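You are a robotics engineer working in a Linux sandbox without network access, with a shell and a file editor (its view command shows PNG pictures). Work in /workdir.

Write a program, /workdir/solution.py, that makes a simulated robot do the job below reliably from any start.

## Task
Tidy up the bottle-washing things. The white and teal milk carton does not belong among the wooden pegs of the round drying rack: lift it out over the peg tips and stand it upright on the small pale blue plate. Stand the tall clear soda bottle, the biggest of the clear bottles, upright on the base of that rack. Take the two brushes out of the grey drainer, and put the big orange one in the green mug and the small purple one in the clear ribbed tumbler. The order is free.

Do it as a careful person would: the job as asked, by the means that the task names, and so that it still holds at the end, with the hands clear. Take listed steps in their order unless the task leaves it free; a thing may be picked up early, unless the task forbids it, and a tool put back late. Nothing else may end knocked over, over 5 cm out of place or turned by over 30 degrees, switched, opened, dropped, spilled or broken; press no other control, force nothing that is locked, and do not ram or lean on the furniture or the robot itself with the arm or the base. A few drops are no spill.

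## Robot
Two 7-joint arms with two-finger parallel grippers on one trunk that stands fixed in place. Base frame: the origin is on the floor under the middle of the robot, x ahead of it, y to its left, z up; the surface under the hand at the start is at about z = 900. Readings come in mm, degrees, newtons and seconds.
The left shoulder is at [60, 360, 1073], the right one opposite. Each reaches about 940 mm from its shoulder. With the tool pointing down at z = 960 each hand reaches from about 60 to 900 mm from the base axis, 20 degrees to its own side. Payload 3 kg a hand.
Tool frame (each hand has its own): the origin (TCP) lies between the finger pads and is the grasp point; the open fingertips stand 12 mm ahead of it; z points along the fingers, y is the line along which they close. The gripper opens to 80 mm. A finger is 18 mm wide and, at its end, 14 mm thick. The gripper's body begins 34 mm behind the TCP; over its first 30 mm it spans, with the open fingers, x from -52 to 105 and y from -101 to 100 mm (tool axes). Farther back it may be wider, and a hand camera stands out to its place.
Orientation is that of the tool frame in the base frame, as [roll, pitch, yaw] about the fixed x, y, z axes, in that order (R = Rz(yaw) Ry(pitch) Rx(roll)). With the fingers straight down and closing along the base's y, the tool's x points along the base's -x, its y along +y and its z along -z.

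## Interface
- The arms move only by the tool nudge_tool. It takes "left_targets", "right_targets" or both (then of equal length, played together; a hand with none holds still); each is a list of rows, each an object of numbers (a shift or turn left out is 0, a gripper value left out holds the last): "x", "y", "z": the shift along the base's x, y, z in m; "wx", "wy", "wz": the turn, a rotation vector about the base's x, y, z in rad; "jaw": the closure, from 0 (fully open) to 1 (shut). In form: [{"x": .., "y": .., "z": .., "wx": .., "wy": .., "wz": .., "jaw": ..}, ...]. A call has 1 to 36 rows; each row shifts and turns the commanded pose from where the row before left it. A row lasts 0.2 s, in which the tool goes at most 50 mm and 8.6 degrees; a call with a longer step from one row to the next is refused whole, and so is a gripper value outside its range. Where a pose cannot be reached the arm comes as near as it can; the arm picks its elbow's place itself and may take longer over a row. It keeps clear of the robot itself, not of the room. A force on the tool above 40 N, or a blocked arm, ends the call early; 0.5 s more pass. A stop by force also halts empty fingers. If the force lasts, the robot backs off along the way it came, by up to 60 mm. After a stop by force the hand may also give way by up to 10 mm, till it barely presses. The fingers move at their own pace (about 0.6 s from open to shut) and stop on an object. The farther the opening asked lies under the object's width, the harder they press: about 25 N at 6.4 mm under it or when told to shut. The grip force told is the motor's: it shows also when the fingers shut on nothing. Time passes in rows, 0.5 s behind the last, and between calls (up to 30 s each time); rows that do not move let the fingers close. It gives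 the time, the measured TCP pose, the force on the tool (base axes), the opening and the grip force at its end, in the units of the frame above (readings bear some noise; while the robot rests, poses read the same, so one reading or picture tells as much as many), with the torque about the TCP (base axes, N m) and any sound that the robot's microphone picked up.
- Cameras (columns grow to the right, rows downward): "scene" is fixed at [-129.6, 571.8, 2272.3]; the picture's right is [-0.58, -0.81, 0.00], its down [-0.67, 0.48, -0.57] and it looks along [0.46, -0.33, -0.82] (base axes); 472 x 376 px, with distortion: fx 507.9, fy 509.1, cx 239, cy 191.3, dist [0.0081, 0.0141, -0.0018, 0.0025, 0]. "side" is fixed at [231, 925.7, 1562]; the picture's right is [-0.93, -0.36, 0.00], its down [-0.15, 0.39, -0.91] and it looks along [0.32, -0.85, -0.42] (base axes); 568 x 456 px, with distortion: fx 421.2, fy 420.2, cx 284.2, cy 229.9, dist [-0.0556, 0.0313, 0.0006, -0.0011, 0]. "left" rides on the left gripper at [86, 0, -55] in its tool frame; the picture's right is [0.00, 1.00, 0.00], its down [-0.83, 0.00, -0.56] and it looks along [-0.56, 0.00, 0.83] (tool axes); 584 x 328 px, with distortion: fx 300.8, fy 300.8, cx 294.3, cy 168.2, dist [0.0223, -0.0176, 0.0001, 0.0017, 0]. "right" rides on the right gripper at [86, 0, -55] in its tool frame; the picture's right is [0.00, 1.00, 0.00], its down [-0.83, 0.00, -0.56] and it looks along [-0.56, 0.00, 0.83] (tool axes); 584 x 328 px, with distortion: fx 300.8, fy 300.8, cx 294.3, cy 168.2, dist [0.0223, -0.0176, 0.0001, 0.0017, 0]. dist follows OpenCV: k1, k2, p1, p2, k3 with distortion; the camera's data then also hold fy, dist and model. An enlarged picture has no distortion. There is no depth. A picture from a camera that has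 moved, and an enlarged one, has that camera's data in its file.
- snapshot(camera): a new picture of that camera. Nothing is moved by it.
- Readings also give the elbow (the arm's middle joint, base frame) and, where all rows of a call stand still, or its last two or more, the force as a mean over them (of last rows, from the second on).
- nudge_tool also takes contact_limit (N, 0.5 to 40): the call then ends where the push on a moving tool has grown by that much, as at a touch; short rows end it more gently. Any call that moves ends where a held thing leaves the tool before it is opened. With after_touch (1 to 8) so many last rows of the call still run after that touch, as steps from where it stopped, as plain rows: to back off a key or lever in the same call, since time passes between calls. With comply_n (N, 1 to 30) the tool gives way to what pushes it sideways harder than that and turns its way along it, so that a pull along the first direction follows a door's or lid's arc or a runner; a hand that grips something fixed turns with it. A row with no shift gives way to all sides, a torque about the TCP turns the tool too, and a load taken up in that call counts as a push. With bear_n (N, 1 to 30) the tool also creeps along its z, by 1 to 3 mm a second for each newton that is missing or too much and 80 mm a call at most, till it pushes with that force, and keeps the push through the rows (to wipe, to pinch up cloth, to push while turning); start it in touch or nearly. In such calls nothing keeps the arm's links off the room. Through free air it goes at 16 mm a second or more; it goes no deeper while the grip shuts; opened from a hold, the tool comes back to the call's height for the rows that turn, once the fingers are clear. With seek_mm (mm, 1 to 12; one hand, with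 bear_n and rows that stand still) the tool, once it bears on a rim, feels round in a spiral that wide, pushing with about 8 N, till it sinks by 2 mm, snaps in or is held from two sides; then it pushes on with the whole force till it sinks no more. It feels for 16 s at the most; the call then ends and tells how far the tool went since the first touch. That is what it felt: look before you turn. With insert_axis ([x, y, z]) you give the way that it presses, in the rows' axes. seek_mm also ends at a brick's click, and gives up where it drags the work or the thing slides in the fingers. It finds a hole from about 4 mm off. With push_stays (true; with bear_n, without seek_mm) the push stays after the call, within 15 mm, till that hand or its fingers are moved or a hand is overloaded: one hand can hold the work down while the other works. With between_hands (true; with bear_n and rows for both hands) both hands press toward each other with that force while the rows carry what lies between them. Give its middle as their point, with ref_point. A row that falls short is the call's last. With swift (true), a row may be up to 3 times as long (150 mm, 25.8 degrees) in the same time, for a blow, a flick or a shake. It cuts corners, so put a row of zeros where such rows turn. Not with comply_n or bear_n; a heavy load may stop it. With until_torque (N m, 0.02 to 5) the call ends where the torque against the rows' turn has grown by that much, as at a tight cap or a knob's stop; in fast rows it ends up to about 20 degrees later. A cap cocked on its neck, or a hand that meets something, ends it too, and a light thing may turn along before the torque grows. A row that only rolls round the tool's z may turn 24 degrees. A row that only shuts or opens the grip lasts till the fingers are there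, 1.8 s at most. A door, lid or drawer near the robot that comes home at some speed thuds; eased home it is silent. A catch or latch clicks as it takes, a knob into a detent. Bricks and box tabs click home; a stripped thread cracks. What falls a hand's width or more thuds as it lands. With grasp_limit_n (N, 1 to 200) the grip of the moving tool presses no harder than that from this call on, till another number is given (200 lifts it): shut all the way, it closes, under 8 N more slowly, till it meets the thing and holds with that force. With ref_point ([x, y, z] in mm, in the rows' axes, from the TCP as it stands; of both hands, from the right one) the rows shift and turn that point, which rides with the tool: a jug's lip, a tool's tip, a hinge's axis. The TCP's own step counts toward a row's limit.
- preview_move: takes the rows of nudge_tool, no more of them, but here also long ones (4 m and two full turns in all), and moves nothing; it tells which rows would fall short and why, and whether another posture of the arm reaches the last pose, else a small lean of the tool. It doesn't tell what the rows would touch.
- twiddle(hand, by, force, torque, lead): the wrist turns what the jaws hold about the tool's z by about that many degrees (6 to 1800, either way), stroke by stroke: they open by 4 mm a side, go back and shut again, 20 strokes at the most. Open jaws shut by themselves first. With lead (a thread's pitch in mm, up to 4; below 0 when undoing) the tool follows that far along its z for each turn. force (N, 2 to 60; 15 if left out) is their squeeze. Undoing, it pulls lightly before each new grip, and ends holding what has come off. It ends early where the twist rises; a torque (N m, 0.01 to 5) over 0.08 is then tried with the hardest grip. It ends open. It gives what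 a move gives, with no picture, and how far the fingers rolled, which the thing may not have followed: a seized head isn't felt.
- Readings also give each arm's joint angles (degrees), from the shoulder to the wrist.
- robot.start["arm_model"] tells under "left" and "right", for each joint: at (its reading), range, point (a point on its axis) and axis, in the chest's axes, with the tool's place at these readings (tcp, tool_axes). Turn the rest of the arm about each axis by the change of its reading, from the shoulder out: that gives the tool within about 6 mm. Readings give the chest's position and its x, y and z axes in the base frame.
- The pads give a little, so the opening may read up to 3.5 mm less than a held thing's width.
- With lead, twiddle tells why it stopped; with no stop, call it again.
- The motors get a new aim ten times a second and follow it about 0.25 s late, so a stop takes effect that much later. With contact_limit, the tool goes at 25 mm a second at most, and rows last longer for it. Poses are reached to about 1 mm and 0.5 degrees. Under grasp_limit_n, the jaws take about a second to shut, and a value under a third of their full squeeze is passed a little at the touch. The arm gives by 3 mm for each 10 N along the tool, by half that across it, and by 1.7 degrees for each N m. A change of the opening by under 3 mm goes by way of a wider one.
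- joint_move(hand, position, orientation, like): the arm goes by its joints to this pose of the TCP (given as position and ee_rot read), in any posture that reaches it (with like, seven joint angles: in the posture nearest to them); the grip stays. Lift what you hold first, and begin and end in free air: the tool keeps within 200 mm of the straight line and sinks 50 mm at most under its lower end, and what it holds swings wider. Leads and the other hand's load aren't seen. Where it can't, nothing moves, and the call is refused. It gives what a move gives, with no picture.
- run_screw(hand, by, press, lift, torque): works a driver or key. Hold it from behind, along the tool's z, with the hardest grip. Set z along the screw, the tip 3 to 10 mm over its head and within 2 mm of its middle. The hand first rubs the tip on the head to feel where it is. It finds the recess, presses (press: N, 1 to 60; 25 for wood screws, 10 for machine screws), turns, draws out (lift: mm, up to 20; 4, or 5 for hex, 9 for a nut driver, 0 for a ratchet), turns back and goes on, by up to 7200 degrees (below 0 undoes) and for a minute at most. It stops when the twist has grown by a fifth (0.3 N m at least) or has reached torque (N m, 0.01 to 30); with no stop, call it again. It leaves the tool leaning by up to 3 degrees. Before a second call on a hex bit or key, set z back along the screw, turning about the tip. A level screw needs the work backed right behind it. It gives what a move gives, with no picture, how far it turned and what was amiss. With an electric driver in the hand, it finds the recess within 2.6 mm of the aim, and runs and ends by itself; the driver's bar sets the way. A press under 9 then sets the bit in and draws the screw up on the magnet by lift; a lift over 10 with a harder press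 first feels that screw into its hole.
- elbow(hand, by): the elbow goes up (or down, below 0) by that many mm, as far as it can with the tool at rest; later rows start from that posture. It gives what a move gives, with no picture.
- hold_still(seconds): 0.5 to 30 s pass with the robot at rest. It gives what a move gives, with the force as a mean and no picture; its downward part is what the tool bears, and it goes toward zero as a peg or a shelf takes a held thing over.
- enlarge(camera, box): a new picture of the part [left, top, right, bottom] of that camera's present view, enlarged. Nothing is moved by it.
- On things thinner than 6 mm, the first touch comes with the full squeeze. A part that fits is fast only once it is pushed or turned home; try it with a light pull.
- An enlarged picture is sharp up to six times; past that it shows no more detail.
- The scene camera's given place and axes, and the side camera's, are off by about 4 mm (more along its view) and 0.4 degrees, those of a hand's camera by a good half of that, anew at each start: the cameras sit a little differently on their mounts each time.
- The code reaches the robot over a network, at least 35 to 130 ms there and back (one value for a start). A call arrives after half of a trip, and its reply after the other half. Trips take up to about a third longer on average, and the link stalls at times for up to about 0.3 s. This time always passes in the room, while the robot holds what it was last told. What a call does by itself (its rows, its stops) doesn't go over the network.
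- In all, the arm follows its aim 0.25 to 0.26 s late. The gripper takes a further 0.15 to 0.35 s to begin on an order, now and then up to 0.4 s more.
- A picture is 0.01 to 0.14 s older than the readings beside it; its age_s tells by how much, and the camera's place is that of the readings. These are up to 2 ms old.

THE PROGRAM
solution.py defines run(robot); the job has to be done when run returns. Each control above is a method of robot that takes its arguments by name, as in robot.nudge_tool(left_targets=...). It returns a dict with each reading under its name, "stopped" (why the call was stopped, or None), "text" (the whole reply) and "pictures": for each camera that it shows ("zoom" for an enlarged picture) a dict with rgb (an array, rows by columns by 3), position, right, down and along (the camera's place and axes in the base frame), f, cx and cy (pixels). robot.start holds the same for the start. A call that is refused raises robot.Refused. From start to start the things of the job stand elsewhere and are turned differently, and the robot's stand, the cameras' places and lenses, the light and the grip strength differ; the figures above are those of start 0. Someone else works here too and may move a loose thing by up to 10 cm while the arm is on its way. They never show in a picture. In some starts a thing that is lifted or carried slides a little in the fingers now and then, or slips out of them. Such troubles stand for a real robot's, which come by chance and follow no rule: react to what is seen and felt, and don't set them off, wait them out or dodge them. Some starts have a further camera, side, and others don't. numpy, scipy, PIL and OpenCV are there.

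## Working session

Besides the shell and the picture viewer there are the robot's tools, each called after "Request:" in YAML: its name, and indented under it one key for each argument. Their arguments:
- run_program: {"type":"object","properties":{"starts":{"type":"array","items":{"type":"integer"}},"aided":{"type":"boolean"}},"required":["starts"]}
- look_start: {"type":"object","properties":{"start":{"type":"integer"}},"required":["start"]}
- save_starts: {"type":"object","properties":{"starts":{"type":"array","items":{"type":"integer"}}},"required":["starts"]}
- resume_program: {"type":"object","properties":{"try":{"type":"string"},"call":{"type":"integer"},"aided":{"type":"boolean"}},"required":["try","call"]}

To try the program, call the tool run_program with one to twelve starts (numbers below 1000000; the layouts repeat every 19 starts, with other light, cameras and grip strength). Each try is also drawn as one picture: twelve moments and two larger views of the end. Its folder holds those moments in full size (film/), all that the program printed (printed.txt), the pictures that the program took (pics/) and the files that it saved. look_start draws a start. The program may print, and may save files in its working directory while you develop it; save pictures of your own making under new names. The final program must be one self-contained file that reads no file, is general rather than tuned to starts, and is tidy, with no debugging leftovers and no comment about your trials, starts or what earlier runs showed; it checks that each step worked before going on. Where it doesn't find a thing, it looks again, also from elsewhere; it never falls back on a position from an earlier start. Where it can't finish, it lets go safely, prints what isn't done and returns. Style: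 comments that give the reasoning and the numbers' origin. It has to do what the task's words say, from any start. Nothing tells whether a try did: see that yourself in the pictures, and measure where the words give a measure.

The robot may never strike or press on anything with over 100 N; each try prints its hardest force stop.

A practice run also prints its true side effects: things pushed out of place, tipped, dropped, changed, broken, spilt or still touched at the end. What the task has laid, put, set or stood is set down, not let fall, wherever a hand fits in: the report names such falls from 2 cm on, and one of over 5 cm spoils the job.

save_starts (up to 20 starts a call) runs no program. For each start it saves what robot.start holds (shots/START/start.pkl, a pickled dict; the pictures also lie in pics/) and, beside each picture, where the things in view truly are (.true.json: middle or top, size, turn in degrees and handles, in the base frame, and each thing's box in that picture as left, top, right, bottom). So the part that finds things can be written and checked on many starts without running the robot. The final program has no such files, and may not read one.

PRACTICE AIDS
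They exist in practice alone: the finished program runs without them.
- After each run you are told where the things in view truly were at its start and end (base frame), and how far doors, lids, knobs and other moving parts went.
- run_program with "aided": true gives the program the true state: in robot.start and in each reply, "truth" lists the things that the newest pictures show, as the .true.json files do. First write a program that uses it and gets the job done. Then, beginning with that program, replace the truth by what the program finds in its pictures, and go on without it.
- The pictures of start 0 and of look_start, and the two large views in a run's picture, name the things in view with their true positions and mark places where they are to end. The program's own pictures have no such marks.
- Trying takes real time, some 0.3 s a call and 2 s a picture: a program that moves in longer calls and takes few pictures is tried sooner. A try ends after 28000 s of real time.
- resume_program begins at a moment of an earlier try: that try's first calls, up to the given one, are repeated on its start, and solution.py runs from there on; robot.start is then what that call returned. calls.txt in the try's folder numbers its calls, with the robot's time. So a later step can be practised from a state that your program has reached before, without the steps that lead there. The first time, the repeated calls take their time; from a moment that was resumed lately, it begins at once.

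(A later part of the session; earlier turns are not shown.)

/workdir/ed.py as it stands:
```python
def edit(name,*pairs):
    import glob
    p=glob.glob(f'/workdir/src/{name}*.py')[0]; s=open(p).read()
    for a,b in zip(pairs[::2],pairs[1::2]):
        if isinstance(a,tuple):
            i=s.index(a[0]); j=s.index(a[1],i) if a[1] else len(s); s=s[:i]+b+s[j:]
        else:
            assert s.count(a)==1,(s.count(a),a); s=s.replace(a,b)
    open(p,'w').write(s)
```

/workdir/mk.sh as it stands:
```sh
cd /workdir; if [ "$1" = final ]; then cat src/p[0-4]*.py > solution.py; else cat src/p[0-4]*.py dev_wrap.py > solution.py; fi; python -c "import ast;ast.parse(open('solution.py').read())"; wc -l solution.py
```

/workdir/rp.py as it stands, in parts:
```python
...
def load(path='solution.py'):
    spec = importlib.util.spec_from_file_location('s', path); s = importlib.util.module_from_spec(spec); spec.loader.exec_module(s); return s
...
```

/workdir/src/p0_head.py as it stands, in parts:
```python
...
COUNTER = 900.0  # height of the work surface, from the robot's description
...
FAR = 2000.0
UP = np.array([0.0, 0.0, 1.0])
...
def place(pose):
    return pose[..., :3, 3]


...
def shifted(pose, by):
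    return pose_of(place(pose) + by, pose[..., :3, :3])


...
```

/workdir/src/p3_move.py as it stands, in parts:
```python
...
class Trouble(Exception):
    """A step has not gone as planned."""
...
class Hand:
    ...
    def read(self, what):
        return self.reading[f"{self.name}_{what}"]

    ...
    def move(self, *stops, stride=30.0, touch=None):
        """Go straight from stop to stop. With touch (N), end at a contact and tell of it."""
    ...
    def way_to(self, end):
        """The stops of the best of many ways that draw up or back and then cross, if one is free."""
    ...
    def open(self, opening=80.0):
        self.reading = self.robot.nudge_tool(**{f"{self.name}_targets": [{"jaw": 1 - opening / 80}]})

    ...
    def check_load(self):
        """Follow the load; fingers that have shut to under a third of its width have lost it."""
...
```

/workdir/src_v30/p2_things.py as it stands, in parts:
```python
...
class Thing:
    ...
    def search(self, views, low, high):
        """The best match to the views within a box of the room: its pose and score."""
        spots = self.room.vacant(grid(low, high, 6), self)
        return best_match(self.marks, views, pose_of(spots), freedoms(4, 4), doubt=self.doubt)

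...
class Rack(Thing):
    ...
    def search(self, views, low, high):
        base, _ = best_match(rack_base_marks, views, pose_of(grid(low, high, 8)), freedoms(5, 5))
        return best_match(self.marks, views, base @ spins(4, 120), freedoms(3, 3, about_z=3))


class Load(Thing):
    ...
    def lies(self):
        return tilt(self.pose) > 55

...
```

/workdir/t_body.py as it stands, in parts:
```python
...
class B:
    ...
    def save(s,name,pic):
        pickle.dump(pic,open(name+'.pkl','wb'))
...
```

```bash
cd /workdir && for r in 005_start3 006_start3 007_start3 013_start16 013_start2 013_start9 014_start26 014_start37 015_start106 015_start108 024_start310; do echo == $r; grep -B4 -A1 -E "not between the fingers|left the tool" runs/$r/printed.txt | cut -c1-200 | head -14; done
```

```text
== 005_start3
go r t 80.4 [349.2, -514.9, 1179.6] F [-0.2, -0.3, -0.1] T [0.01, -0.03, -0.02] w 79.7 0.2 q [  1 -46 -21 140 -15  84 -11] None []
go r t 81.4 [350.8, -514.9, 1150.0] F [-0.8, 0.5, 0.3] T [0.0, -0.01, 0.04] w 79.7 0.1 q [  1 -46 -22 144 -15  79 -11] None []
go r t 83.8 [351.2, -515.2, 1111.4] F [0.5, -0.1, -0.3] T [0.0, 0.03, -0.02] w 79.7 0.1 q [  0 -45 -23 149 -17  74 -11] None []
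jaw r t 85.6 [351.2, -515.1, 1110.9] F [-1.4, -0.4, 0.6] T [-0.03, -0.01, -0.01] w 39.4 36.5 q [  0 -45 -23 149 -17  73 -11] None []
go r t 89.5 [349.0, -514.7, 1334.8] F [0.1, 1.1, -0.4] T [-0.04, -0.01, 0.04] w 0.0 28.4 q [  3 -38 -17 112 -11 104 -14] stopped in row 12 (right hand): the held thing left the tool; the commanded pos
     moved soda bottle [475.0, -559.0, 937.0] -92.0 89 
== 006_start3
[ -1.    0.6 -98.2]
go r t 92.4 [351.4, -514.9, 1285.9] F [-0.1, -0.3, -0.5] T [0.01, 0.0, -0.01] w 39.4 36.5 q [  2 -41 -18 122 -12  97 -13] None []
     moved soda bottle [350.0, -515.0, 1188.0] -63.0 0 
[ -1.4  -0.1 -97.9]
go r t 94.4 [350.8, -516.0, 1311.1] F [0.7, 1.0, 1.3] T [-0.02, -0.02, 0.04] w 0.0 28.2 q [  2 -40 -18 117 -11 100 -13] stopped in row 2 (right hand): the held thing left the tool; the commanded pose 
     moved soda bottle [278.0, -561.0, 94.0] -164.0 55 
--
chest position: [0.1, 0.2, 1072.9]
chest axes: [[1.0, 0.0, 0.0], [0.0, 1.0, 0.0], [0.0, 0.0, 1.0]]
heard: thud, thud, thud
stops so far: 1, the hardest at 42 N
stopped in row 2 (right hand): the held thing left the tool; the commanded pose is now the measured one ['stopped', 'text', 'time', 'left_position', 'left_ee_rot', 'left_ft_force', 'left_torque', 'lef
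go r t 95.5 [351.2, -490.5, 1335.9] F [-0.8, -0.7, 0.1] T [0.01, -0.01, -0.02] w 0.0 28.6 q [  3 -39 -15 113 -10 104 -11] None [('heard', 'thud, thud')]
== 007_start3
[  -1.1   -0.8 -107.7]
go r t 89.1 [349.5, -515.1, 1345.6] F [0.0, -1.0, -0.1] T [0.04, 0.05, 0.02] w 0.1 28.6 q [  3 -37 -17 110 -11 105 -14] None [('heard', 'thud')]
     moved soda bottle [499.0, -438.0, 956.0] -64.0 85 
[ 149.5   77.1 -389.6]
go r t 90.0 [350.8, -514.1, 1345.3] F [0.9, 0.8, 0.2] T [-0.02, 0.06, 0.0] w 0.1 28.1 q [  3 -37 -17 110 -11 105 -14] stopped in row 2 (right hand): the held thing left the tool; the commanded pose is
     moved soda bottle [501.0, -469.0, 936.0] -65.0 90 
== 013_start16
    169 n l t280 [ 590  -89 1099] p59 h-38 F [0 0 0] w 74.3 q [-71 -45  96 105  63  48 -34]  
    170 n l t282 [ 590  -89 1099] p59 h-38 F [-3  0  0] w 60.1 q [-71 -44  97 105  63  48 -34]  
      true milk carton [ 577 -103 1017] -34 0
      true bottle drying rack [ 589  -88 1000] -83 0
    171 n l t285 [ 591  -89 1272] p59 h-37 F [-1  0  1] w 0.0 q [-74 -39  87  86  51  66 -23] eft hand): the held thing left the tool; the comma 
Trouble with the milk carton: the milk carton is not between the fingers.
    173 n l t290 [ 348  431 1377] p89 h0 F [ 0  0 -1] w 0.0 q [-55 -41  20 106  14 113 -34]  
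== 013_start2
    233 n r t350 [ 502 -377 1125] p74 h0 F [ 0  1 -1] w 38.2 q [  2 -28  -4 143  -2  50   0]  
      true soda bottle [ 532 -305 1028] -73 0
    235 n r t352 [ 532 -305 1125] p74 h0 F [0 0 0] w 38.2 q [  5 -22   1 138  -1  49   7]  
      true soda bottle [ 636 -279  936] -90 90
    237 n r t355 [ 522 -246 1279] p75 h7 F [-1  0  0] w 0.0 q [  8 -23   4 116   0  72   5] ight hand): the held thing left the tool; the comm thud
Trouble with the soda bottle: the soda bottle is not between the fingers.
    239 n r t357 [ 348 -429 1372] p89 h0 F [1 0 0] w 0.0 q [  2 -38  -8 107  -5 109  -6]  
== 013_start9
    296 n r t527 [ 583 -134 1152] p75 h-37 F [ 0 -1  0] w 73.9 q [ 31  -2  -3 111 -15  65  70]  
    297 n r t531 [ 594 -146 1093] p74 h-37 F [1 0 0] w 73.9 q [ 29   0  -4 117 -16  56  70]  
    298 n r t532 [ 595 -146 1093] p74 h-37 F [1 0 0] w 59.9 q [ 29   0  -4 116 -16  56  70]  
      true milk carton [ 594 -152 1017] -32 0
    299 n r t535 [ 594 -147 1222] p74 h-37 F [0 0 0] w 0.0 q [ 29  -2  -3 101 -13  74  66] ight hand): the held thing left the tool; the comm 
Trouble with the milk carton: the milk carton is not between the fingers.
    301 n r t538 [ 351 -431 1373] p89 h0 F [0 0 1] w 0.0 q [ 27 -41 -20 107 -14 112   6]  
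== 014_start26
    255 n r t389 [ 341 -396 1111] p89 h-15 F [-1 -1  0] w 38.0 q [-12 -51   4 155   3  76   4]  
    256 n r t390 [ 341 -395 1127] p89 h-15 F [0 0 2] w 37.5 q [-12 -51   4 153   3  78   4]  
      true soda bottle [ 447 -274 1012] 21 0
    258 n r t393 [ 446 -274 1126] p89 h-15 F [-1 -2  4] w 37.5 q [ -8 -30  18 138   9  71  19]  
    260 n r t396 [ 445 -275 1277] p90 h-15 F [0 0 0] w 0.0 q [ -8 -29  14 116   7  92  20] ght hand): the held thing left the tool; the comma 
Trouble with the soda bottle: the soda bottle is not between the fingers.
    262 n r t398 [ 350 -428 1372] p89 h0 F [ 0  0 -1] w 0.0 q [ -7 -37  -2 107  -2 109 -10]  
== 014_start37
    170 n r t269 [ 529 -137 1159] p75 h-37 F [0 0 0] w 73.9 q [ -2 -13  30 120  -7  65  67]  
    171 n r t270 [ 530 -135 1150] p75 h-37 F [ 1 -1  0] w 73.9 q [ -2 -12  30 120  -8  63  68]  
    172 n r t273 [ 543 -142 1090] p74 h-37 F [0 0 0] w 73.9 q [ -3  -8  30 126 -11  55  70]  
    173 n r t275 [ 542 -142 1090] p74 h-37 F [-1 -1  0] w 60.1 q [ -3  -8  30 126 -11  54  70]  
    174 n r t277 [ 543 -141 1178] p74 h-37 F [-2  0  1] w 0.0 q [ -3 -11  29 116  -8  66  66] ght hand): the held thing left the tool; the comma 
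Trouble with the milk carton: the milk carton is not between the fingers.
    175 n r t279 [ 527 -128 1254] p74 h-37 F [0 0 1] w 0.0 q [ -2 -12  29 106  -7  78  66]  
== 015_start106
    46 n l t82 [ 793  273 1077] p49 h-53 F [0 0 0] w 17.3 q [ 14  19  -7 105  34  18 -89]  
      true bottle brush [ 787  326 1155] -88 37
    47 n l t85 [ 793  273 1212] p49 h-53 F [ 1  0 -1] w 17.2 q [ 16  13 -11  95  21  34 -76]  
      true bottle brush [543 187 922] -116 92
    49 n l t90 [ 676   10 1255] p38 h-60 F [0 0 0] w 0.0 q [ 27   4   2 107  17  18 -54] eft hand): the held thing left the tool; the comma thud
Trouble with the orange brush: the orange brush is not between the fingers.
      true bottle brush [545 192 917] -120 88
== 015_start108
    155 n r t247 [ 588 -197 1145] p89 h-39 F [ 0  0 -1] w 74.0 q [  4  -1  12 109   0  72  56]  
    156 n r t250 [ 589 -196 1085] p89 h-39 F [1 0 0] w 74.0 q [  4   0  12 115   0  64  56]  
    157 n r t252 [ 589 -196 1086] p89 h-39 F [0 2 2] w 60.3 q [  4   0  12 115   0  63  56]  
      true milk carton [ 591 -206 1017] -39 0
    158 n r t256 [ 589 -197 1286] p89 h-39 F [0 1 0] w 0.0 q [ 4  0 12 85  0 93 56] ight hand): the held thing left the tool; the comm thud
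Trouble with the milk carton: the milk carton is not between the fingers.
    160 n r t259 [ 348 -429 1373] p89 h0 F [0 1 0] w 0.0 q [  2 -37  -8 107  -5 109  -6]  
== 024_start310
    278 n r t422 [ 377 -478 1109] p74 h-15 F [ 0  0 -1] w 38.4 q [ -6 -51 -13 159 -12  56   4]  
      true soda bottle [ 384 -481 1027] -127 0
    279 n r t423 [ 377 -478 1124] p74 h-15 F [ 0  0 -1] w 38.4 q [ -6 -51 -12 157 -11  58   4]  
      true soda bottle [ 424 -399 1012] -125 0
    281 n r t427 [ 465 -294 1126] p75 h-15 F [0 0 1] w 0.2 q [  2 -34   7 147  -2  53  26] ight hand): the held thing left the tool; the comm 
Trouble with the soda bottle: the soda bottle is not between the fingers.
    282 n r t429 [ 444 -289 1204] p75 h-15 F [0 0 0] w 0.2 q [  3 -39   7 138  -1  66  25]  
```

```bash
cd /workdir && grep -l "passed its limit" runs/*/printed.txt; cat mkd.sh; ls; ls runs/031_start310/pics | head -100 | tr '\n' ' '
```

```text
runs/005_start3/printed.txt
runs/013_start9/printed.txt
runs/017_start10/printed.txt
runs/017_start4/printed.txt
runs/017_start7/printed.txt
runs/018_start2/printed.txt
runs/019_start5/printed.txt
runs/019_start9/printed.txt
runs/024_start309/printed.txt
runs/031_start310/printed.txt
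# usage: mkd.sh "DROP dict" "ONLY list"
cd /workdir; sh mk.sh; echo "DROP=$1; ONLY=$2" >> solution.py; cat dev_drop.py >> solution.py
aided1.py
aidedlib.py
base0.py
cal.py
cal2.py
cal3.py
dev_drop.py
dev_survey.py
dev_wrap.py
dl.sh
e1.py
e2.py
e3.py
e4.py
e5.py
e6.py
e7.py
e8.py
e9.py
ed.py
ev.py
ev_conf.py
fk.py
flips.py
jm.py
la.sh
last.sh
lg.sh
lib_dev.py
mk.sh
mkd.sh
off.py
pics
rp.py
runs
shots
show.py
solution.py
src
src_v13
src_v16
src_v17
src_v21
src_v23
src_v30
start0
t1.py
t2.py
t3.py
t4.py
t5.py
t6.py
t_body.py
tr.sh
v
000_left.json 000_left.png 000_right.json 000_right.png 000_scene.json 000_scene.png 000_side.json 000_side.png 009_left.json 009_left.png 012_right.json 012_right.png 016_right.json 016_right.png 019_left.json 019_left.png 023_left.json 023_left.png 026_right.json 026_right.png 030_left.json 030_left.png 038_left.json 038_left.png 042_right.json 042_right.png 045_left.json 045_left.png 049_left.json 049_left.png 052_right.json 052_right.png 056_right.json 056_right.png 060_zoom.json 060_zoom.png 063_zoom.json 063_zoom.png 067_zoom.json 067_zoom.png 071_zoom.json 071_zoom.png 081_left.json 081_left.png 094_zoom.json 094_zoom.png 095_zoom.json 095_zoom.png 099_zoom.json 099_zoom.png 100_zoom.json 100_zoom.png 104_left.json 104_left.png 118_zoom.json 118_zoom.png 121_zoom.json 121_zoom.png 125_zoom.json 125_zoom.png 128_zoom.json 128_zoom.png 132_zoom.json 132_zoom.png 135_zoom.json 135_zoom.png 138_zoom.json 138_zoom.png 141_zoom.json 141_zoom.png 150_left.json 150_left.png 161_zoom.json 161_zoom.png 162_zoom.json 162_zoom.png 166_zoom.json 166_zoom.png 167_zoom.json 167_zoom.png 171_left.json 171_left.png 182_zoom.json 182_zoom.png 186_zoom.json 186_zoom.png 189_zoom.json 189_zoom.png 192_zoom.json 192_zoom.png 195_zoom.json 195_zoom.png 198_zoom.json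 198_zoom.png 202_zoom.json 202_zoom.png 205_zoom.json 205_zoom.png 212_right.json 212_right.png 
```

```bash
cd /workdir && cat > rel.py <<'E'
import json,glob,collections,numpy as np
D=collections.defaultdict(dict)
for s in sorted(glob.glob('shots/*')):
    T={}
    for f in glob.glob(s+'/pics/*.true.json')+glob.glob(s+'/*.true.json'):
        j=json.load(open(f)); j=j if isinstance(j,list) else j.get('things') or j.get('truth')
        for t in j: T[t['name']]=t
    if 'bottle drying rack' not in T: continue
    r=np.array(T['bottle drying rack']['centre'])
    for n,t in T.items():
        if 'centre' in t: D[n][s]=(np.array(t['centre'])-r*[1,1,0],t.get('size'))
for n,d in D.items():
    P=np.array([v[0] for v in d.values()])
    print(f'{n:32s}',len(P),P.min(0).astype(int),P.max(0).astype(int),list(d.values())[0][1])
E
python rel.py; grep -h "true" runs/0*/printed.txt | awk '{$NF="";print}' | sed 's/\[.*//' | sort | uniq -c | sort -rn | head -30
```

```text
milk carton                      19 [   0    0 1017] [   0    0 1017] [92.0, 60.0, 190.0]
dessert plate                    19 [-148  221  909] [-70 372 909] [176.0, 176.0, 19.0]
soda bottle                      19 [-270 -377 1012] [ -76 -147 1012] [76.0, 72.0, 225.0]
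bottle drying rack               19 [   0    0 1000] [   0    0 1000] [176.0, 173.0, 200.0]
bottle brush                     19 [ 284  525 1020] [ 284  525 1020] [19.0, 19.0, 245.0]
green plastic mug                19 [292 112 959] [292 113 959] [131.0, 92.0, 118.0]
teat brush                       19 [264 540 990] [264 540 990] [9.0, 9.0, 170.0]
ribbed tumbler                   19 [108  68 968] [340 243 968] [68.0, 68.0, 135.0]
blue baby bottle teat            12 [  80 -245 1061] [  80 -245 1061] [47.0, 47.0, 49.0]
pink baby bottle teat            4 [  75 -335 1061] [  75 -335 1061] [47.0, 47.0, 49.0]
dish soap bottle pump            6 [ 317  378 1164] [ 317  378 1164] None
    541 true teat brush 
    518 true bottle brush 
    415 true soda bottle 
    397 true milk carton 
     31 true cutlery drainer 
     19 true dish soap bottle 
     15 true bottle drying rack 
     12 true dessert plate 
     10 true ribbed tumbler 
      7 true green plastic mug 
      2 true wire scourer 
      2 true clear feeding bottle 
      2 true blue baby bottle 
      1 true soap tray 
      1 true pink baby bottle teat 
      1 true pink baby bottle 
      1 true blue baby bottle teat 
```

```bash
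cd /workdir && python - <<'E'
from PIL import Image
import glob
fs=[sorted(glob.glob(f'runs/030_start{s}/pics/000_scene.png'))[0] for s in (310,401,402,403,404,406,407,408,409)]
W,H=472,376
m=Image.new('RGB',(W*3,H*3))
for i,f in enumerate(fs): m.paste(Image.open(f).resize((W,H)),(i%3*W,i//3*H))
m.save('v/m.png')
E
```

```text
(no output)
```

View /workdir/v/m.png

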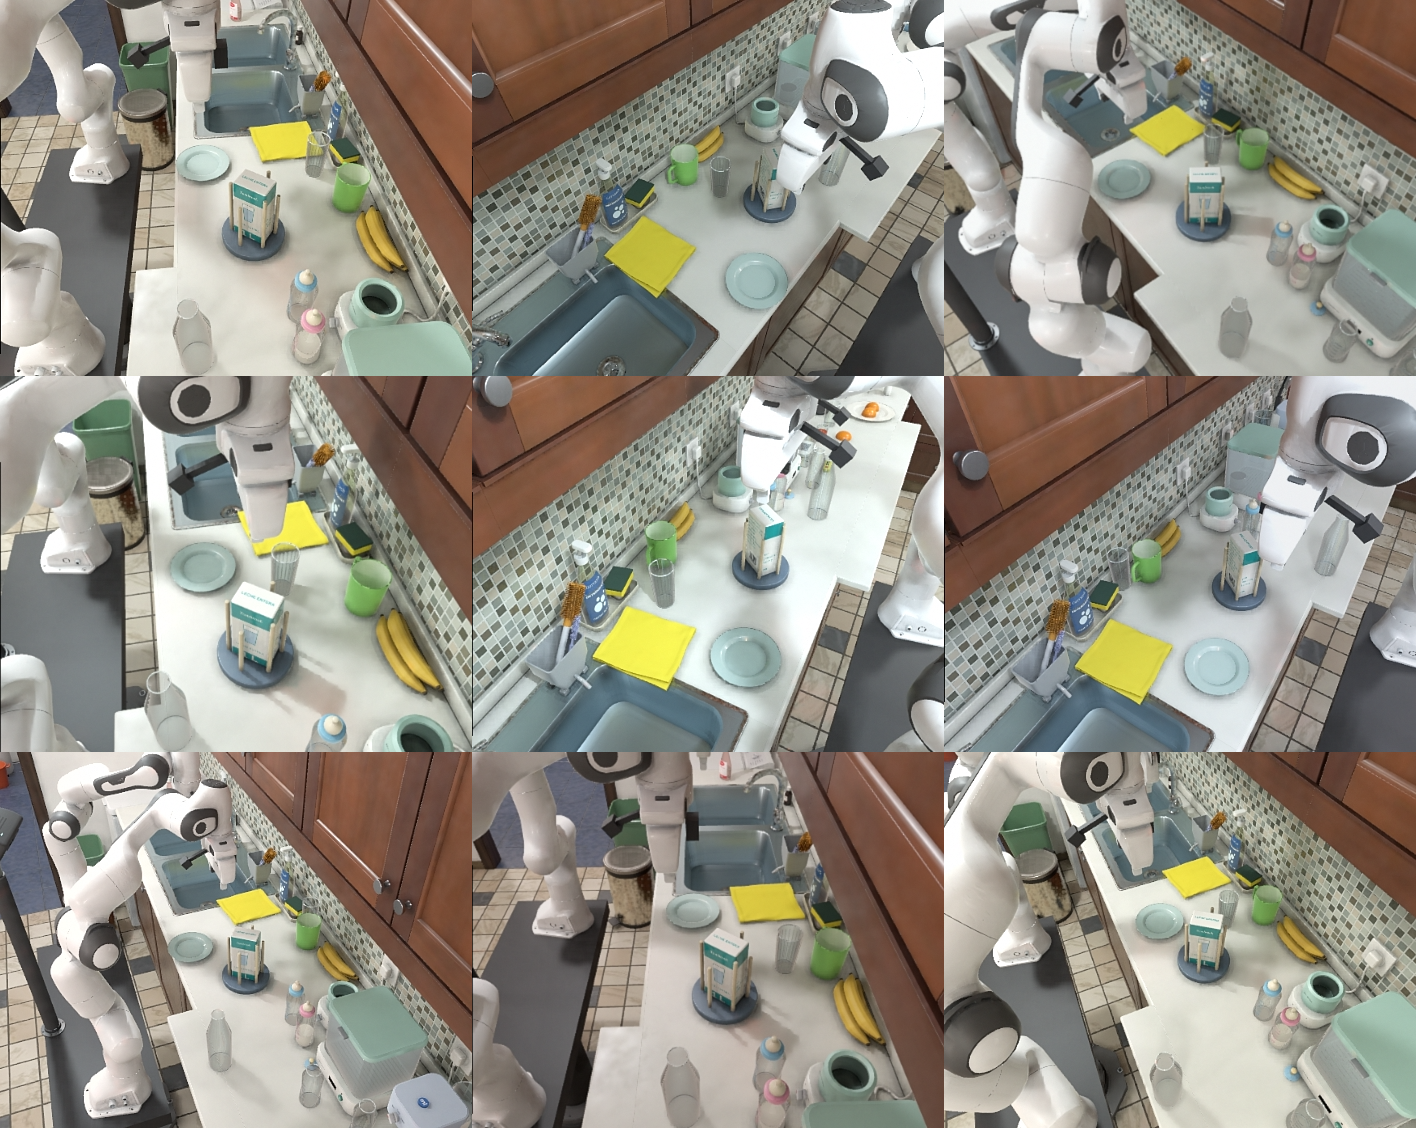

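```bash
cd /workdir && python - <<'E'
import json,numpy as np,pickle,glob
def g(s,px):
    c=json.load(open(f'runs/030_start{s}/pics/000_scene.json'))
    r=np.array(c['right'])*(px[0]-c['cx'])/c['f']+np.array(c['down'])*(px[1]-c['cy'])/c['f']+np.array(c['along'])
    p=np.array(c['position']); q=p+r*(900-p[2])/r[2]
    d=pickle.load(open(f'runs/030_start{s}/s09.pkl','rb'))
    print(s,q.round(),'wall',d['wall'],'sink',d['sink'],'rack',d['known']['drying rack'][:3,3].round(),'rel wall',round(d['wall']-q[0]),'rel rack y',round(q[1]-d['known']['drying rack'][1,3]),'rel sink',round(q[1]-d['sink']))
g(402,(393,350)); g(407,(309,347)); g(402,(332,259)); g(402,(353,281));g(407,(292,263))
E
```

```text
402 [ 560. -693.  900.] wall 952.0 sink 296.0 rack [ 551. -151.  900.] rel wall 392 rel rack y -542 rel sink -989
407 [ 561. -678.  900.] wall 948.0 sink 296.0 rack [ 550. -149.  900.] rel wall 387 rel rack y -529 rel sink -974
402 [ 632. -396.  900.] wall 952.0 sink 296.0 rack [ 551. -151.  900.] rel wall 320 rel rack y -245 rel sink -692
402 [ 627. -486.  900.] wall 952.0 sink 296.0 rack [ 551. -151.  900.] rel wall 325 rel rack y -335 rel sink -782
407 [ 650. -362.  900.] wall 948.0 sink 296.0 rack [ 550. -149.  900.] rel wall 298 rel rack y -213 rel sink -658
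```

```bash
cd /workdir && python - <<'E'
from PIL import Image
import glob
fs=[sorted(glob.glob(f'runs/030_start{s}/pics/0*_right.png'))[3] for s in (310,401,402,403,404,406,407,408)]
W,H=584,328
m=Image.new('RGB',(W*2,H*4))
for i,f in enumerate(fs): m.paste(Image.open(f).rotate(180).resize((W,H)),(i%2*W,i//2*H))
m.save('v/m.png'); print(fs)
E
```

```text
['runs/030_start310/pics/025_right.png', 'runs/030_start401/pics/027_right.png', 'runs/030_start402/pics/027_right.png', 'runs/030_start403/pics/026_right.png', 'runs/030_start404/pics/025_right.png', 'runs/030_start406/pics/025_right.png', 'runs/030_start407/pics/026_right.png', 'runs/030_start408/pics/026_right.png']
```

View /workdir/v/m.png

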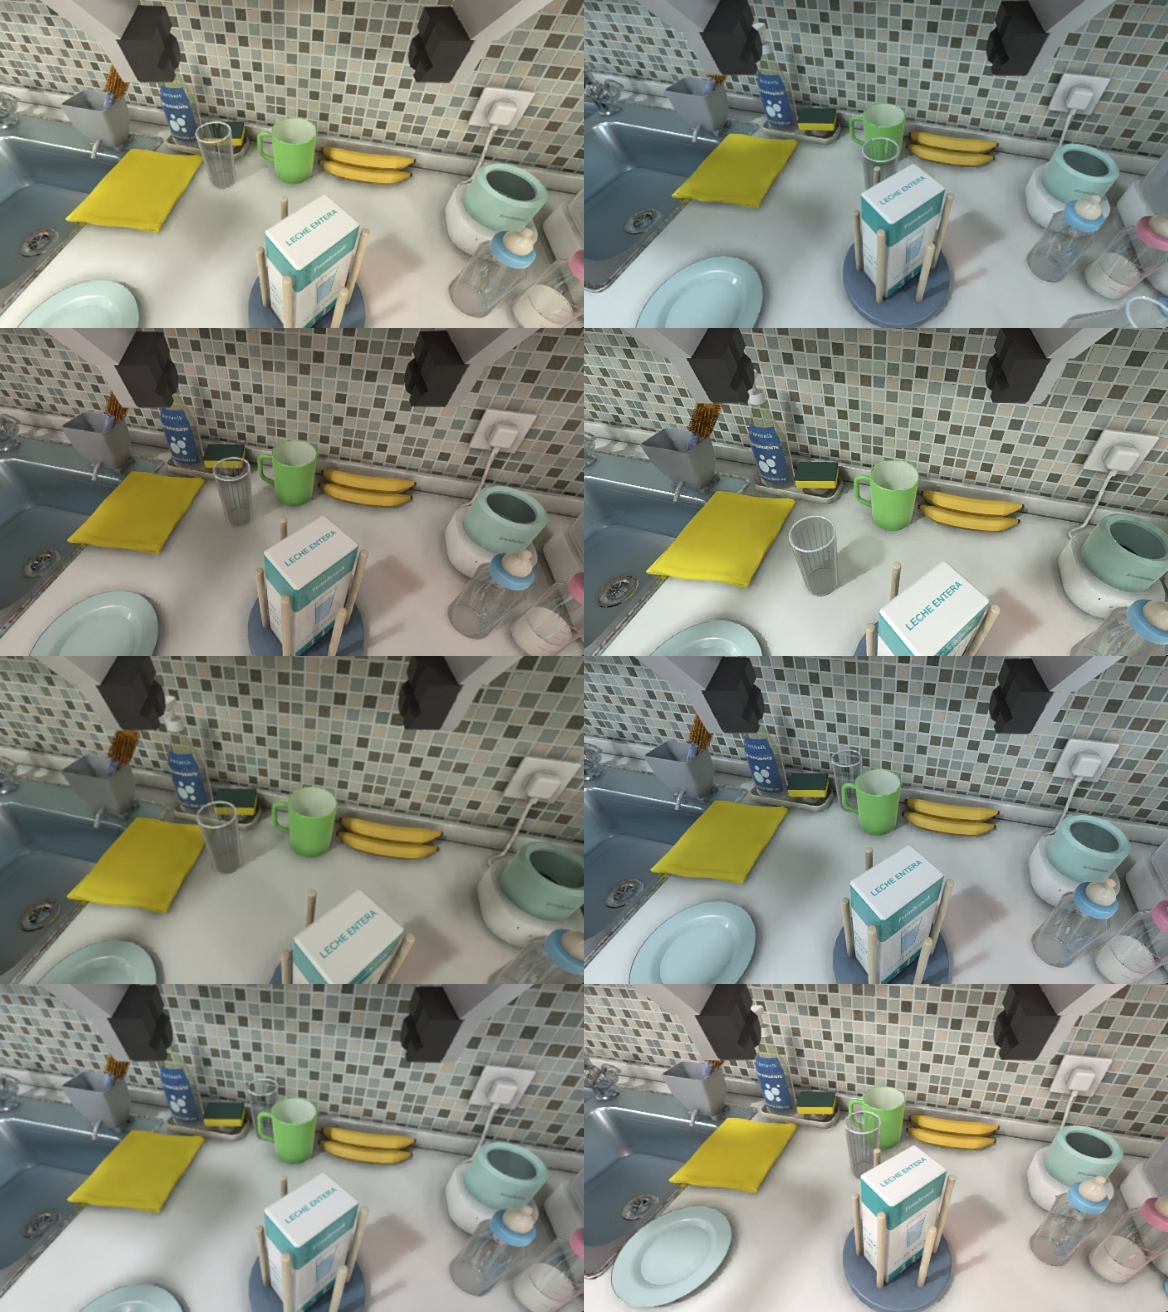

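```bash
cd /workdir && cat rp.py | head -40; echo ------; cat off.py | head -50; echo ------; cat dev_drop.py
```

```text
import sys, json, glob, time, resource, numpy as np
from PIL import Image
import importlib.util
def load(path='solution.py'):
    spec = importlib.util.spec_from_file_location('s', path); s = importlib.util.module_from_spec(spec); spec.loader.exec_module(s); return s
s = load()
run = sys.argv[1]
fs = sorted(f for f in glob.glob(run+'/pics/*.json') if '/000_' not in f and 'true' not in f)[:7]
views=[]; white={}
for f in fs:
    p=json.load(open(f)); p['rgb']=np.array(Image.open(f[:-5]+'.png').convert('RGB'))
    n=f.split('_')[-1]
    v=s.View(p, white.get(n)); white[n]=v.white; views.append(v)
def mem(): return resource.getrusage(resource.RUSAGE_SELF).ru_maxrss//1024
print('base',mem())
room=s.Room(); t=time.process_time()
room.wall=s.wall_distance(views); room.sink=s.sink_edge(views,room.wall)
print(room.wall, room.sink, round(time.process_time()-t,1), mem())
for th in room.things:
    t=time.process_time()
    th.pose,q=th.search(views,[170,-720],[room.wall-25,800])
    [v.drop_maps() for v in views]; print(th.name, th.middle().round(), round(q,2), 'cpu',round(time.process_time()-t,1), 'MB',mem())
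------
# offline harness: rebuild the room from a saved look and run choose_grasp
import sys,glob,time
from lib_dev import ld,start
exec(''.join(open(f).read() for f in sorted(glob.glob('/workdir/src/p[0-4]*.py'))))
class R:
    start=start(0)
    class Refused(Exception): pass
    def preview_move(s,**k): return {}
def job_of(d):
    j=Job(R()); r=j.room; r.wall=d['wall']; r.sink=d.get('sink') or d['truth']['cutlery drainer']['centre'][1]-114
    for t in r.things: t.pose=d['known'][t.name]
    th=[t for t in r.things if t.name==d['name']][0]; th.pose=d['pose']
    if 'brush' in th.name: th.pose=pose_of(place(th.pose),frame(axis(th.pose),UP))
    for h in j.hands: put(h,h.home)
    return j,th
def put(h,p): h.reading={h.name+'_position':place(p),h.name+'_ee_rot':Rotation.from_matrix(p[:3,:3]).as_euler('xyz',degrees=True)}
def parts(j,th,h,g):
    so=j.room.solids(without=[th]); grip=np.linalg.inv(th.pose)@g
    P=[(g,th.opening),(shifted(g,UP*th.lift()),th.width),(backed(g,STAND_OFF),th.opening)]
    return np.r_[[h.arm(p)[2] for p,_ in P],[h.cramp(p,so,o,8.) for p,o in P],j.end_costs(h,th,grip[None])[2].min()]
if __name__=='__main__':
    np.set_printoptions(precision=1,suppress=True,linewidth=200)
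    if sys.argv[1]=='all':
        S={}
        for f in sorted(glob.glob(f'/workdir/runs/{sys.argv[2]}/s[0-9][0-9].pkl')):
            d=ld(f)
            if d['kind']!='look' or d['pose'] is None or d['q']<0.35 or 'cutlery drainer' not in d['truth']: continue
            j,th=job_of(d)
            if th not in j.room.loads or th.is_done(): continue
            try: h,g=j.choose_grasp(th)[:2]; S.setdefault(th.name,[]).append(parts(j,th,h,g))
            except Trouble as t: print(f,t)
        for n,v in S.items(): v=np.array(v); print(n,len(v),'med',np.median(v,0),'max',v.max(0),'sum',v.sum(1).max().round(1))
    else:
        for a in sys.argv[1:]:
            r,n=a.split(':'); d=ld(f'/workdir/runs/{r}/s{int(n):02d}.pkl'); j,th=job_of(d)
            print(a,th.name[:6],'foot',np.int32(place(th.pose)),'hd %d t %d'%(heading_of(axis(th.pose)),tilt(th.pose)),end=' ')
            try:
                h,g=j.choose_grasp(th)[:2]; grip=np.linalg.inv(th.pose)@g
                print(h.name[0],np.int32(place(g)),'sk%d h%d sl%d cl%d'%(90-angle_between(axis(g,1),axis(th.pose)),place(grip)[2],angle_between(axis(grip),-UP),abs(90-angle_between(axis(g,1),UP))),parts(j,th,h,g))
            except Trouble as t: print(t)
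------

# ---- rehearsal: the fingers are opened part of the way through the first carry
_carry=Hand.carry; DROPPED=set()
def _carry2(s,end):
    th=s.load
    if th.name not in DROP or th.name in DROPPED: return _carry(s,end)
    DROPPED.add(th.name); lo,hi=DROP[th.name]
    share=np.random.default_rng(int(abs(s.robot.start['left_position'][0])*10+s.robot.start['pictures']['left']['f']*100)+len(DROPPED)).uniform(lo,hi)
    if th.name=='soda bottle':
        foot,goal=place(th.pose),place(end@s.hold)
        s.travel(shifted(s.pose,unit((goal-foot)*FLAT)*max(flat_distance(foot,goal)-160,0)))
        way=(shifted(s.pose,(goal-foot)*UP),end)
    elif share<0:
        lo,hi=s.room.basin(); c=np.r_[lo+(hi-lo)*[0.4-0.5*share,0.25],place(th.pose)[2]]
        way=(shifted(s.pose,c-place(th.pose)),); share=1
    else: way=s.way_to(end)
    poses=s.path(way,30); n=max(int(len(poses)*share),1)
    rows=s.rows(poses[:min(n+3,36)]); k=f'{s.name}_targets'; rows[k][min(n,len(rows[k])-1)]['jaw']=0.0
    print('DROP',th.name,'%.2f'%share)
    s.reading=s.robot.nudge_tool(**rows); s.open(0.0); s.check_load()
Hand.carry=_carry2
_ri2=Room.__init__
def _rinit2(s):
    _ri2(s); s.loads=[t for t in s.loads if t.name in ONLY]
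Room.__init__=_rinit2
```

```bash
cd /workdir && cat > lying.py <<'E'
import glob,sys
from lib_dev import ld
out=[]
for f in sorted(glob.glob('runs/0[123]*/s[0-9][0-9].pkl')):
    import os
    r=f.split('/')[1]
    if r[:3] not in ('013','016','017','018','019','020','031'): continue
    n=int(f[-6:-4])
    txt=open(f'runs/{r}/printed.txt').read()
    import re
    m=re.search(rf'look {n} soda bottle (\S+) err .* tilt 9\d/(8|9)\d',txt)
    if m and float(m[1])>0.3: out.append(f'{r}:{n}')
print(' '.join(out))
E
L=$(python lying.py); echo $L; python off.py $L
cat > e1.py <<'E'
from ed import edit
edit('p2',
'''            (330, 400, FAR, 0, COUNTER + 280, 1),  # the tap
''',
'''            (330, 400, FAR, 0, COUNTER + 280, 1),  # the tap
            (355, -815, -660, 0, COUNTER + 190, 0.3),  # the two baby bottles
            (425, -1020, -945, 0, COUNTER + 170, 0.3),  # the wet bottle
''')
edit('p3',
'''            self.check_load()
            if self.reading["stopped"] and "left the tool" in self.reading["stopped"]:
                return self.move(stops[-1], stride=stride, touch=touch)  # late news of a loss
            if self.reading["stopped"] and not touch:
                raise Trouble(f"the {self.name} arm was stopped: {self.reading['stopped']}")
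            if self.reading["stopped"]:
                return True
''',
'''            stopped = self.reading["stopped"]
            if stopped and self.load and not touch:
                self.open(0.0)  # a stop halts the fingers too, which would hide a loss
            self.check_load()
            if stopped and "left the tool" in stopped:
                return self.move(stops[-1], stride=stride, touch=touch)  # late news of a loss
            if stopped and not touch:
                raise Trouble(f"the {self.name} arm was stopped: {stopped}")
            if stopped:
                return True
''',
'''        """Set the load down at the best refuge that there is a way to, or else right below."""
''',
'''        """Set the load down at the best refuge that there is a way to, or else right below."""
''',
'''        for _ in range(4):
            end = ends[costs.argmin()]
            way = self.way_to(shifted(end, UP * rise))
''',
'''        # One that only skims the counter is over a free spot already.
        skims = not self.load.lies() and place(self.load.pose)[2] < COUNTER + 35
        for _ in range(0 if skims else 4):
            end = ends[costs.argmin()]
            way = self.way_to(shifted(end, UP * rise))
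''')
E
python e1.py && sh mk.sh && python off.py $L
```

```text
013_start2:34 013_start2:36 013_start2:38 013_start2:40 019_start3:43 019_start6:46 019_start6:48 019_start6:50 019_start6:52 019_start6:77 019_start6:79 019_start6:81 019_start6:83 019_start6:85 019_start9:46 031_start310:31
013_start2:34 soda b foot [ 519 -278  937] hd -1 t 90 there is no room to take hold of the soda bottle
013_start2:36 soda b foot [ 522 -276  937] hd 0 t 90 there is no room to take hold of the soda bottle
013_start2:38 soda b foot [ 522 -276  937] hd 0 t 90 there is no room to take hold of the soda bottle
013_start2:40 soda b foot [ 522 -276  937] hd 0 t 90 there is no room to take hold of the soda bottle
019_start3:43 soda b foot [ 586 -331  937] hd -108 t 90 r [ 519 -531  937] sk0 h210 sl45 cl15 [0.4 0.4 0.4 0.1 0.1 0.  0.2]
019_start6:46 soda b foot [ 317 -209  937] hd -121 t 90 there is no room to take hold of the soda bottle
019_start6:48 soda b foot [ 316 -209  937] hd -121 t 90 there is no room to take hold of the soda bottle
019_start6:50 soda b foot [ 316 -209  937] hd -121 t 90 there is no room to take hold of the soda bottle
019_start6:52 soda b foot [ 317 -209  937] hd -121 t 90 there is no room to take hold of the soda bottle
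019_start6:77 soda b foot [ 317 -209  937] hd -121 t 90 there is no room to take hold of the soda bottle
019_start6:79 soda b foot [ 317 -209  937] hd -121 t 90 there is no room to take hold of the soda bottle
019_start6:81 soda b foot [ 317 -209  937] hd -122 t 90 there is no room to take hold of the soda bottle
019_start6:83 soda b foot [ 317 -209  937] hd -121 t 90 there is no room to take hold of the soda bottle
019_start6:85 soda b foot [ 317 -209  937] hd -121 t 90 there is no room to take hold of the soda bottle
019_start9:46 soda b foot [ 617 -339  937] hd -95 t 90 r [ 598 -549  937] sk0 h211 sl45 cl30 [0.4 0.4 0.4 1.9 1.  0.  0.2]
031_start310:31 soda b foot [ 561 -380  937] hd -92 t 90 r [ 550 -590  937] sk0 h211 sl45 cl30 [0.4 0.4 0.4 2.1 1.2 0.6 0.2]
1659 solution.py
013_start2:34 soda b foot [ 519 -278  937] hd -1 t 90 there is no room to take hold of the soda bottle
013_start2:36 soda b foot [ 522 -276  937] hd 0 t 90 there is no room to take hold of the soda bottle
013_start2:38 soda b foot [ 522 -276  937] hd 0 t 90 there is no room to take hold of the soda bottle
013_start2:40 soda b foot [ 522 -276  937] hd 0 t 90 there is no room to take hold of the soda bottle
019_start3:43 soda b foot [ 586 -331  937] hd -108 t 90 r [ 519 -531  937] sk0 h211 sl45 cl30 [0.5 0.5 0.5 0.4 0.  0.2 0.2]
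019_start6:46 soda b foot [ 317 -209  937] hd -121 t 90 there is no room to take hold of the soda bottle
019_start6:48 soda b foot [ 316 -209  937] hd -121 t 90 there is no room to take hold of the soda bottle
019_start6:50 soda b foot [ 316 -209  937] hd -121 t 90 there is no room to take hold of the soda bottle
019_start6:52 soda b foot [ 317 -209  937] hd -121 t 90 there is no room to take hold of the soda bottle
019_start6:77 soda b foot [ 317 -209  937] hd -121 t 90 there is no room to take hold of the soda bottle
019_start6:79 soda b foot [ 317 -209  937] hd -121 t 90 there is no room to take hold of the soda bottle
019_start6:81 soda b foot [ 317 -209  937] hd -122 t 90 there is no room to take hold of the soda bottle
019_start6:83 soda b foot [ 317 -209  937] hd -121 t 90 there is no room to take hold of the soda bottle
019_start6:85 soda b foot [ 317 -209  937] hd -121 t 90 there is no room to take hold of the soda bottle
019_start9:46 soda b foot [ 617 -339  937] hd -95 t 90 r [ 598 -549  937] sk0 h211 sl60 cl30 [0.3 0.3 0.3 1.7 1.1 1.8 0.9]
031_start310:31 soda b foot [ 561 -380  937] hd -92 t 90 there is no room to take hold of the soda bottle
```

```bash
cd /workdir && sh mk.sh final && cp -r src src_v32 && python -m pyflakes solution.py; awk 'length>104' solution.py | wc -l
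```

```text
1589 solution.py
0
python3.13: No module named pyflakes
```

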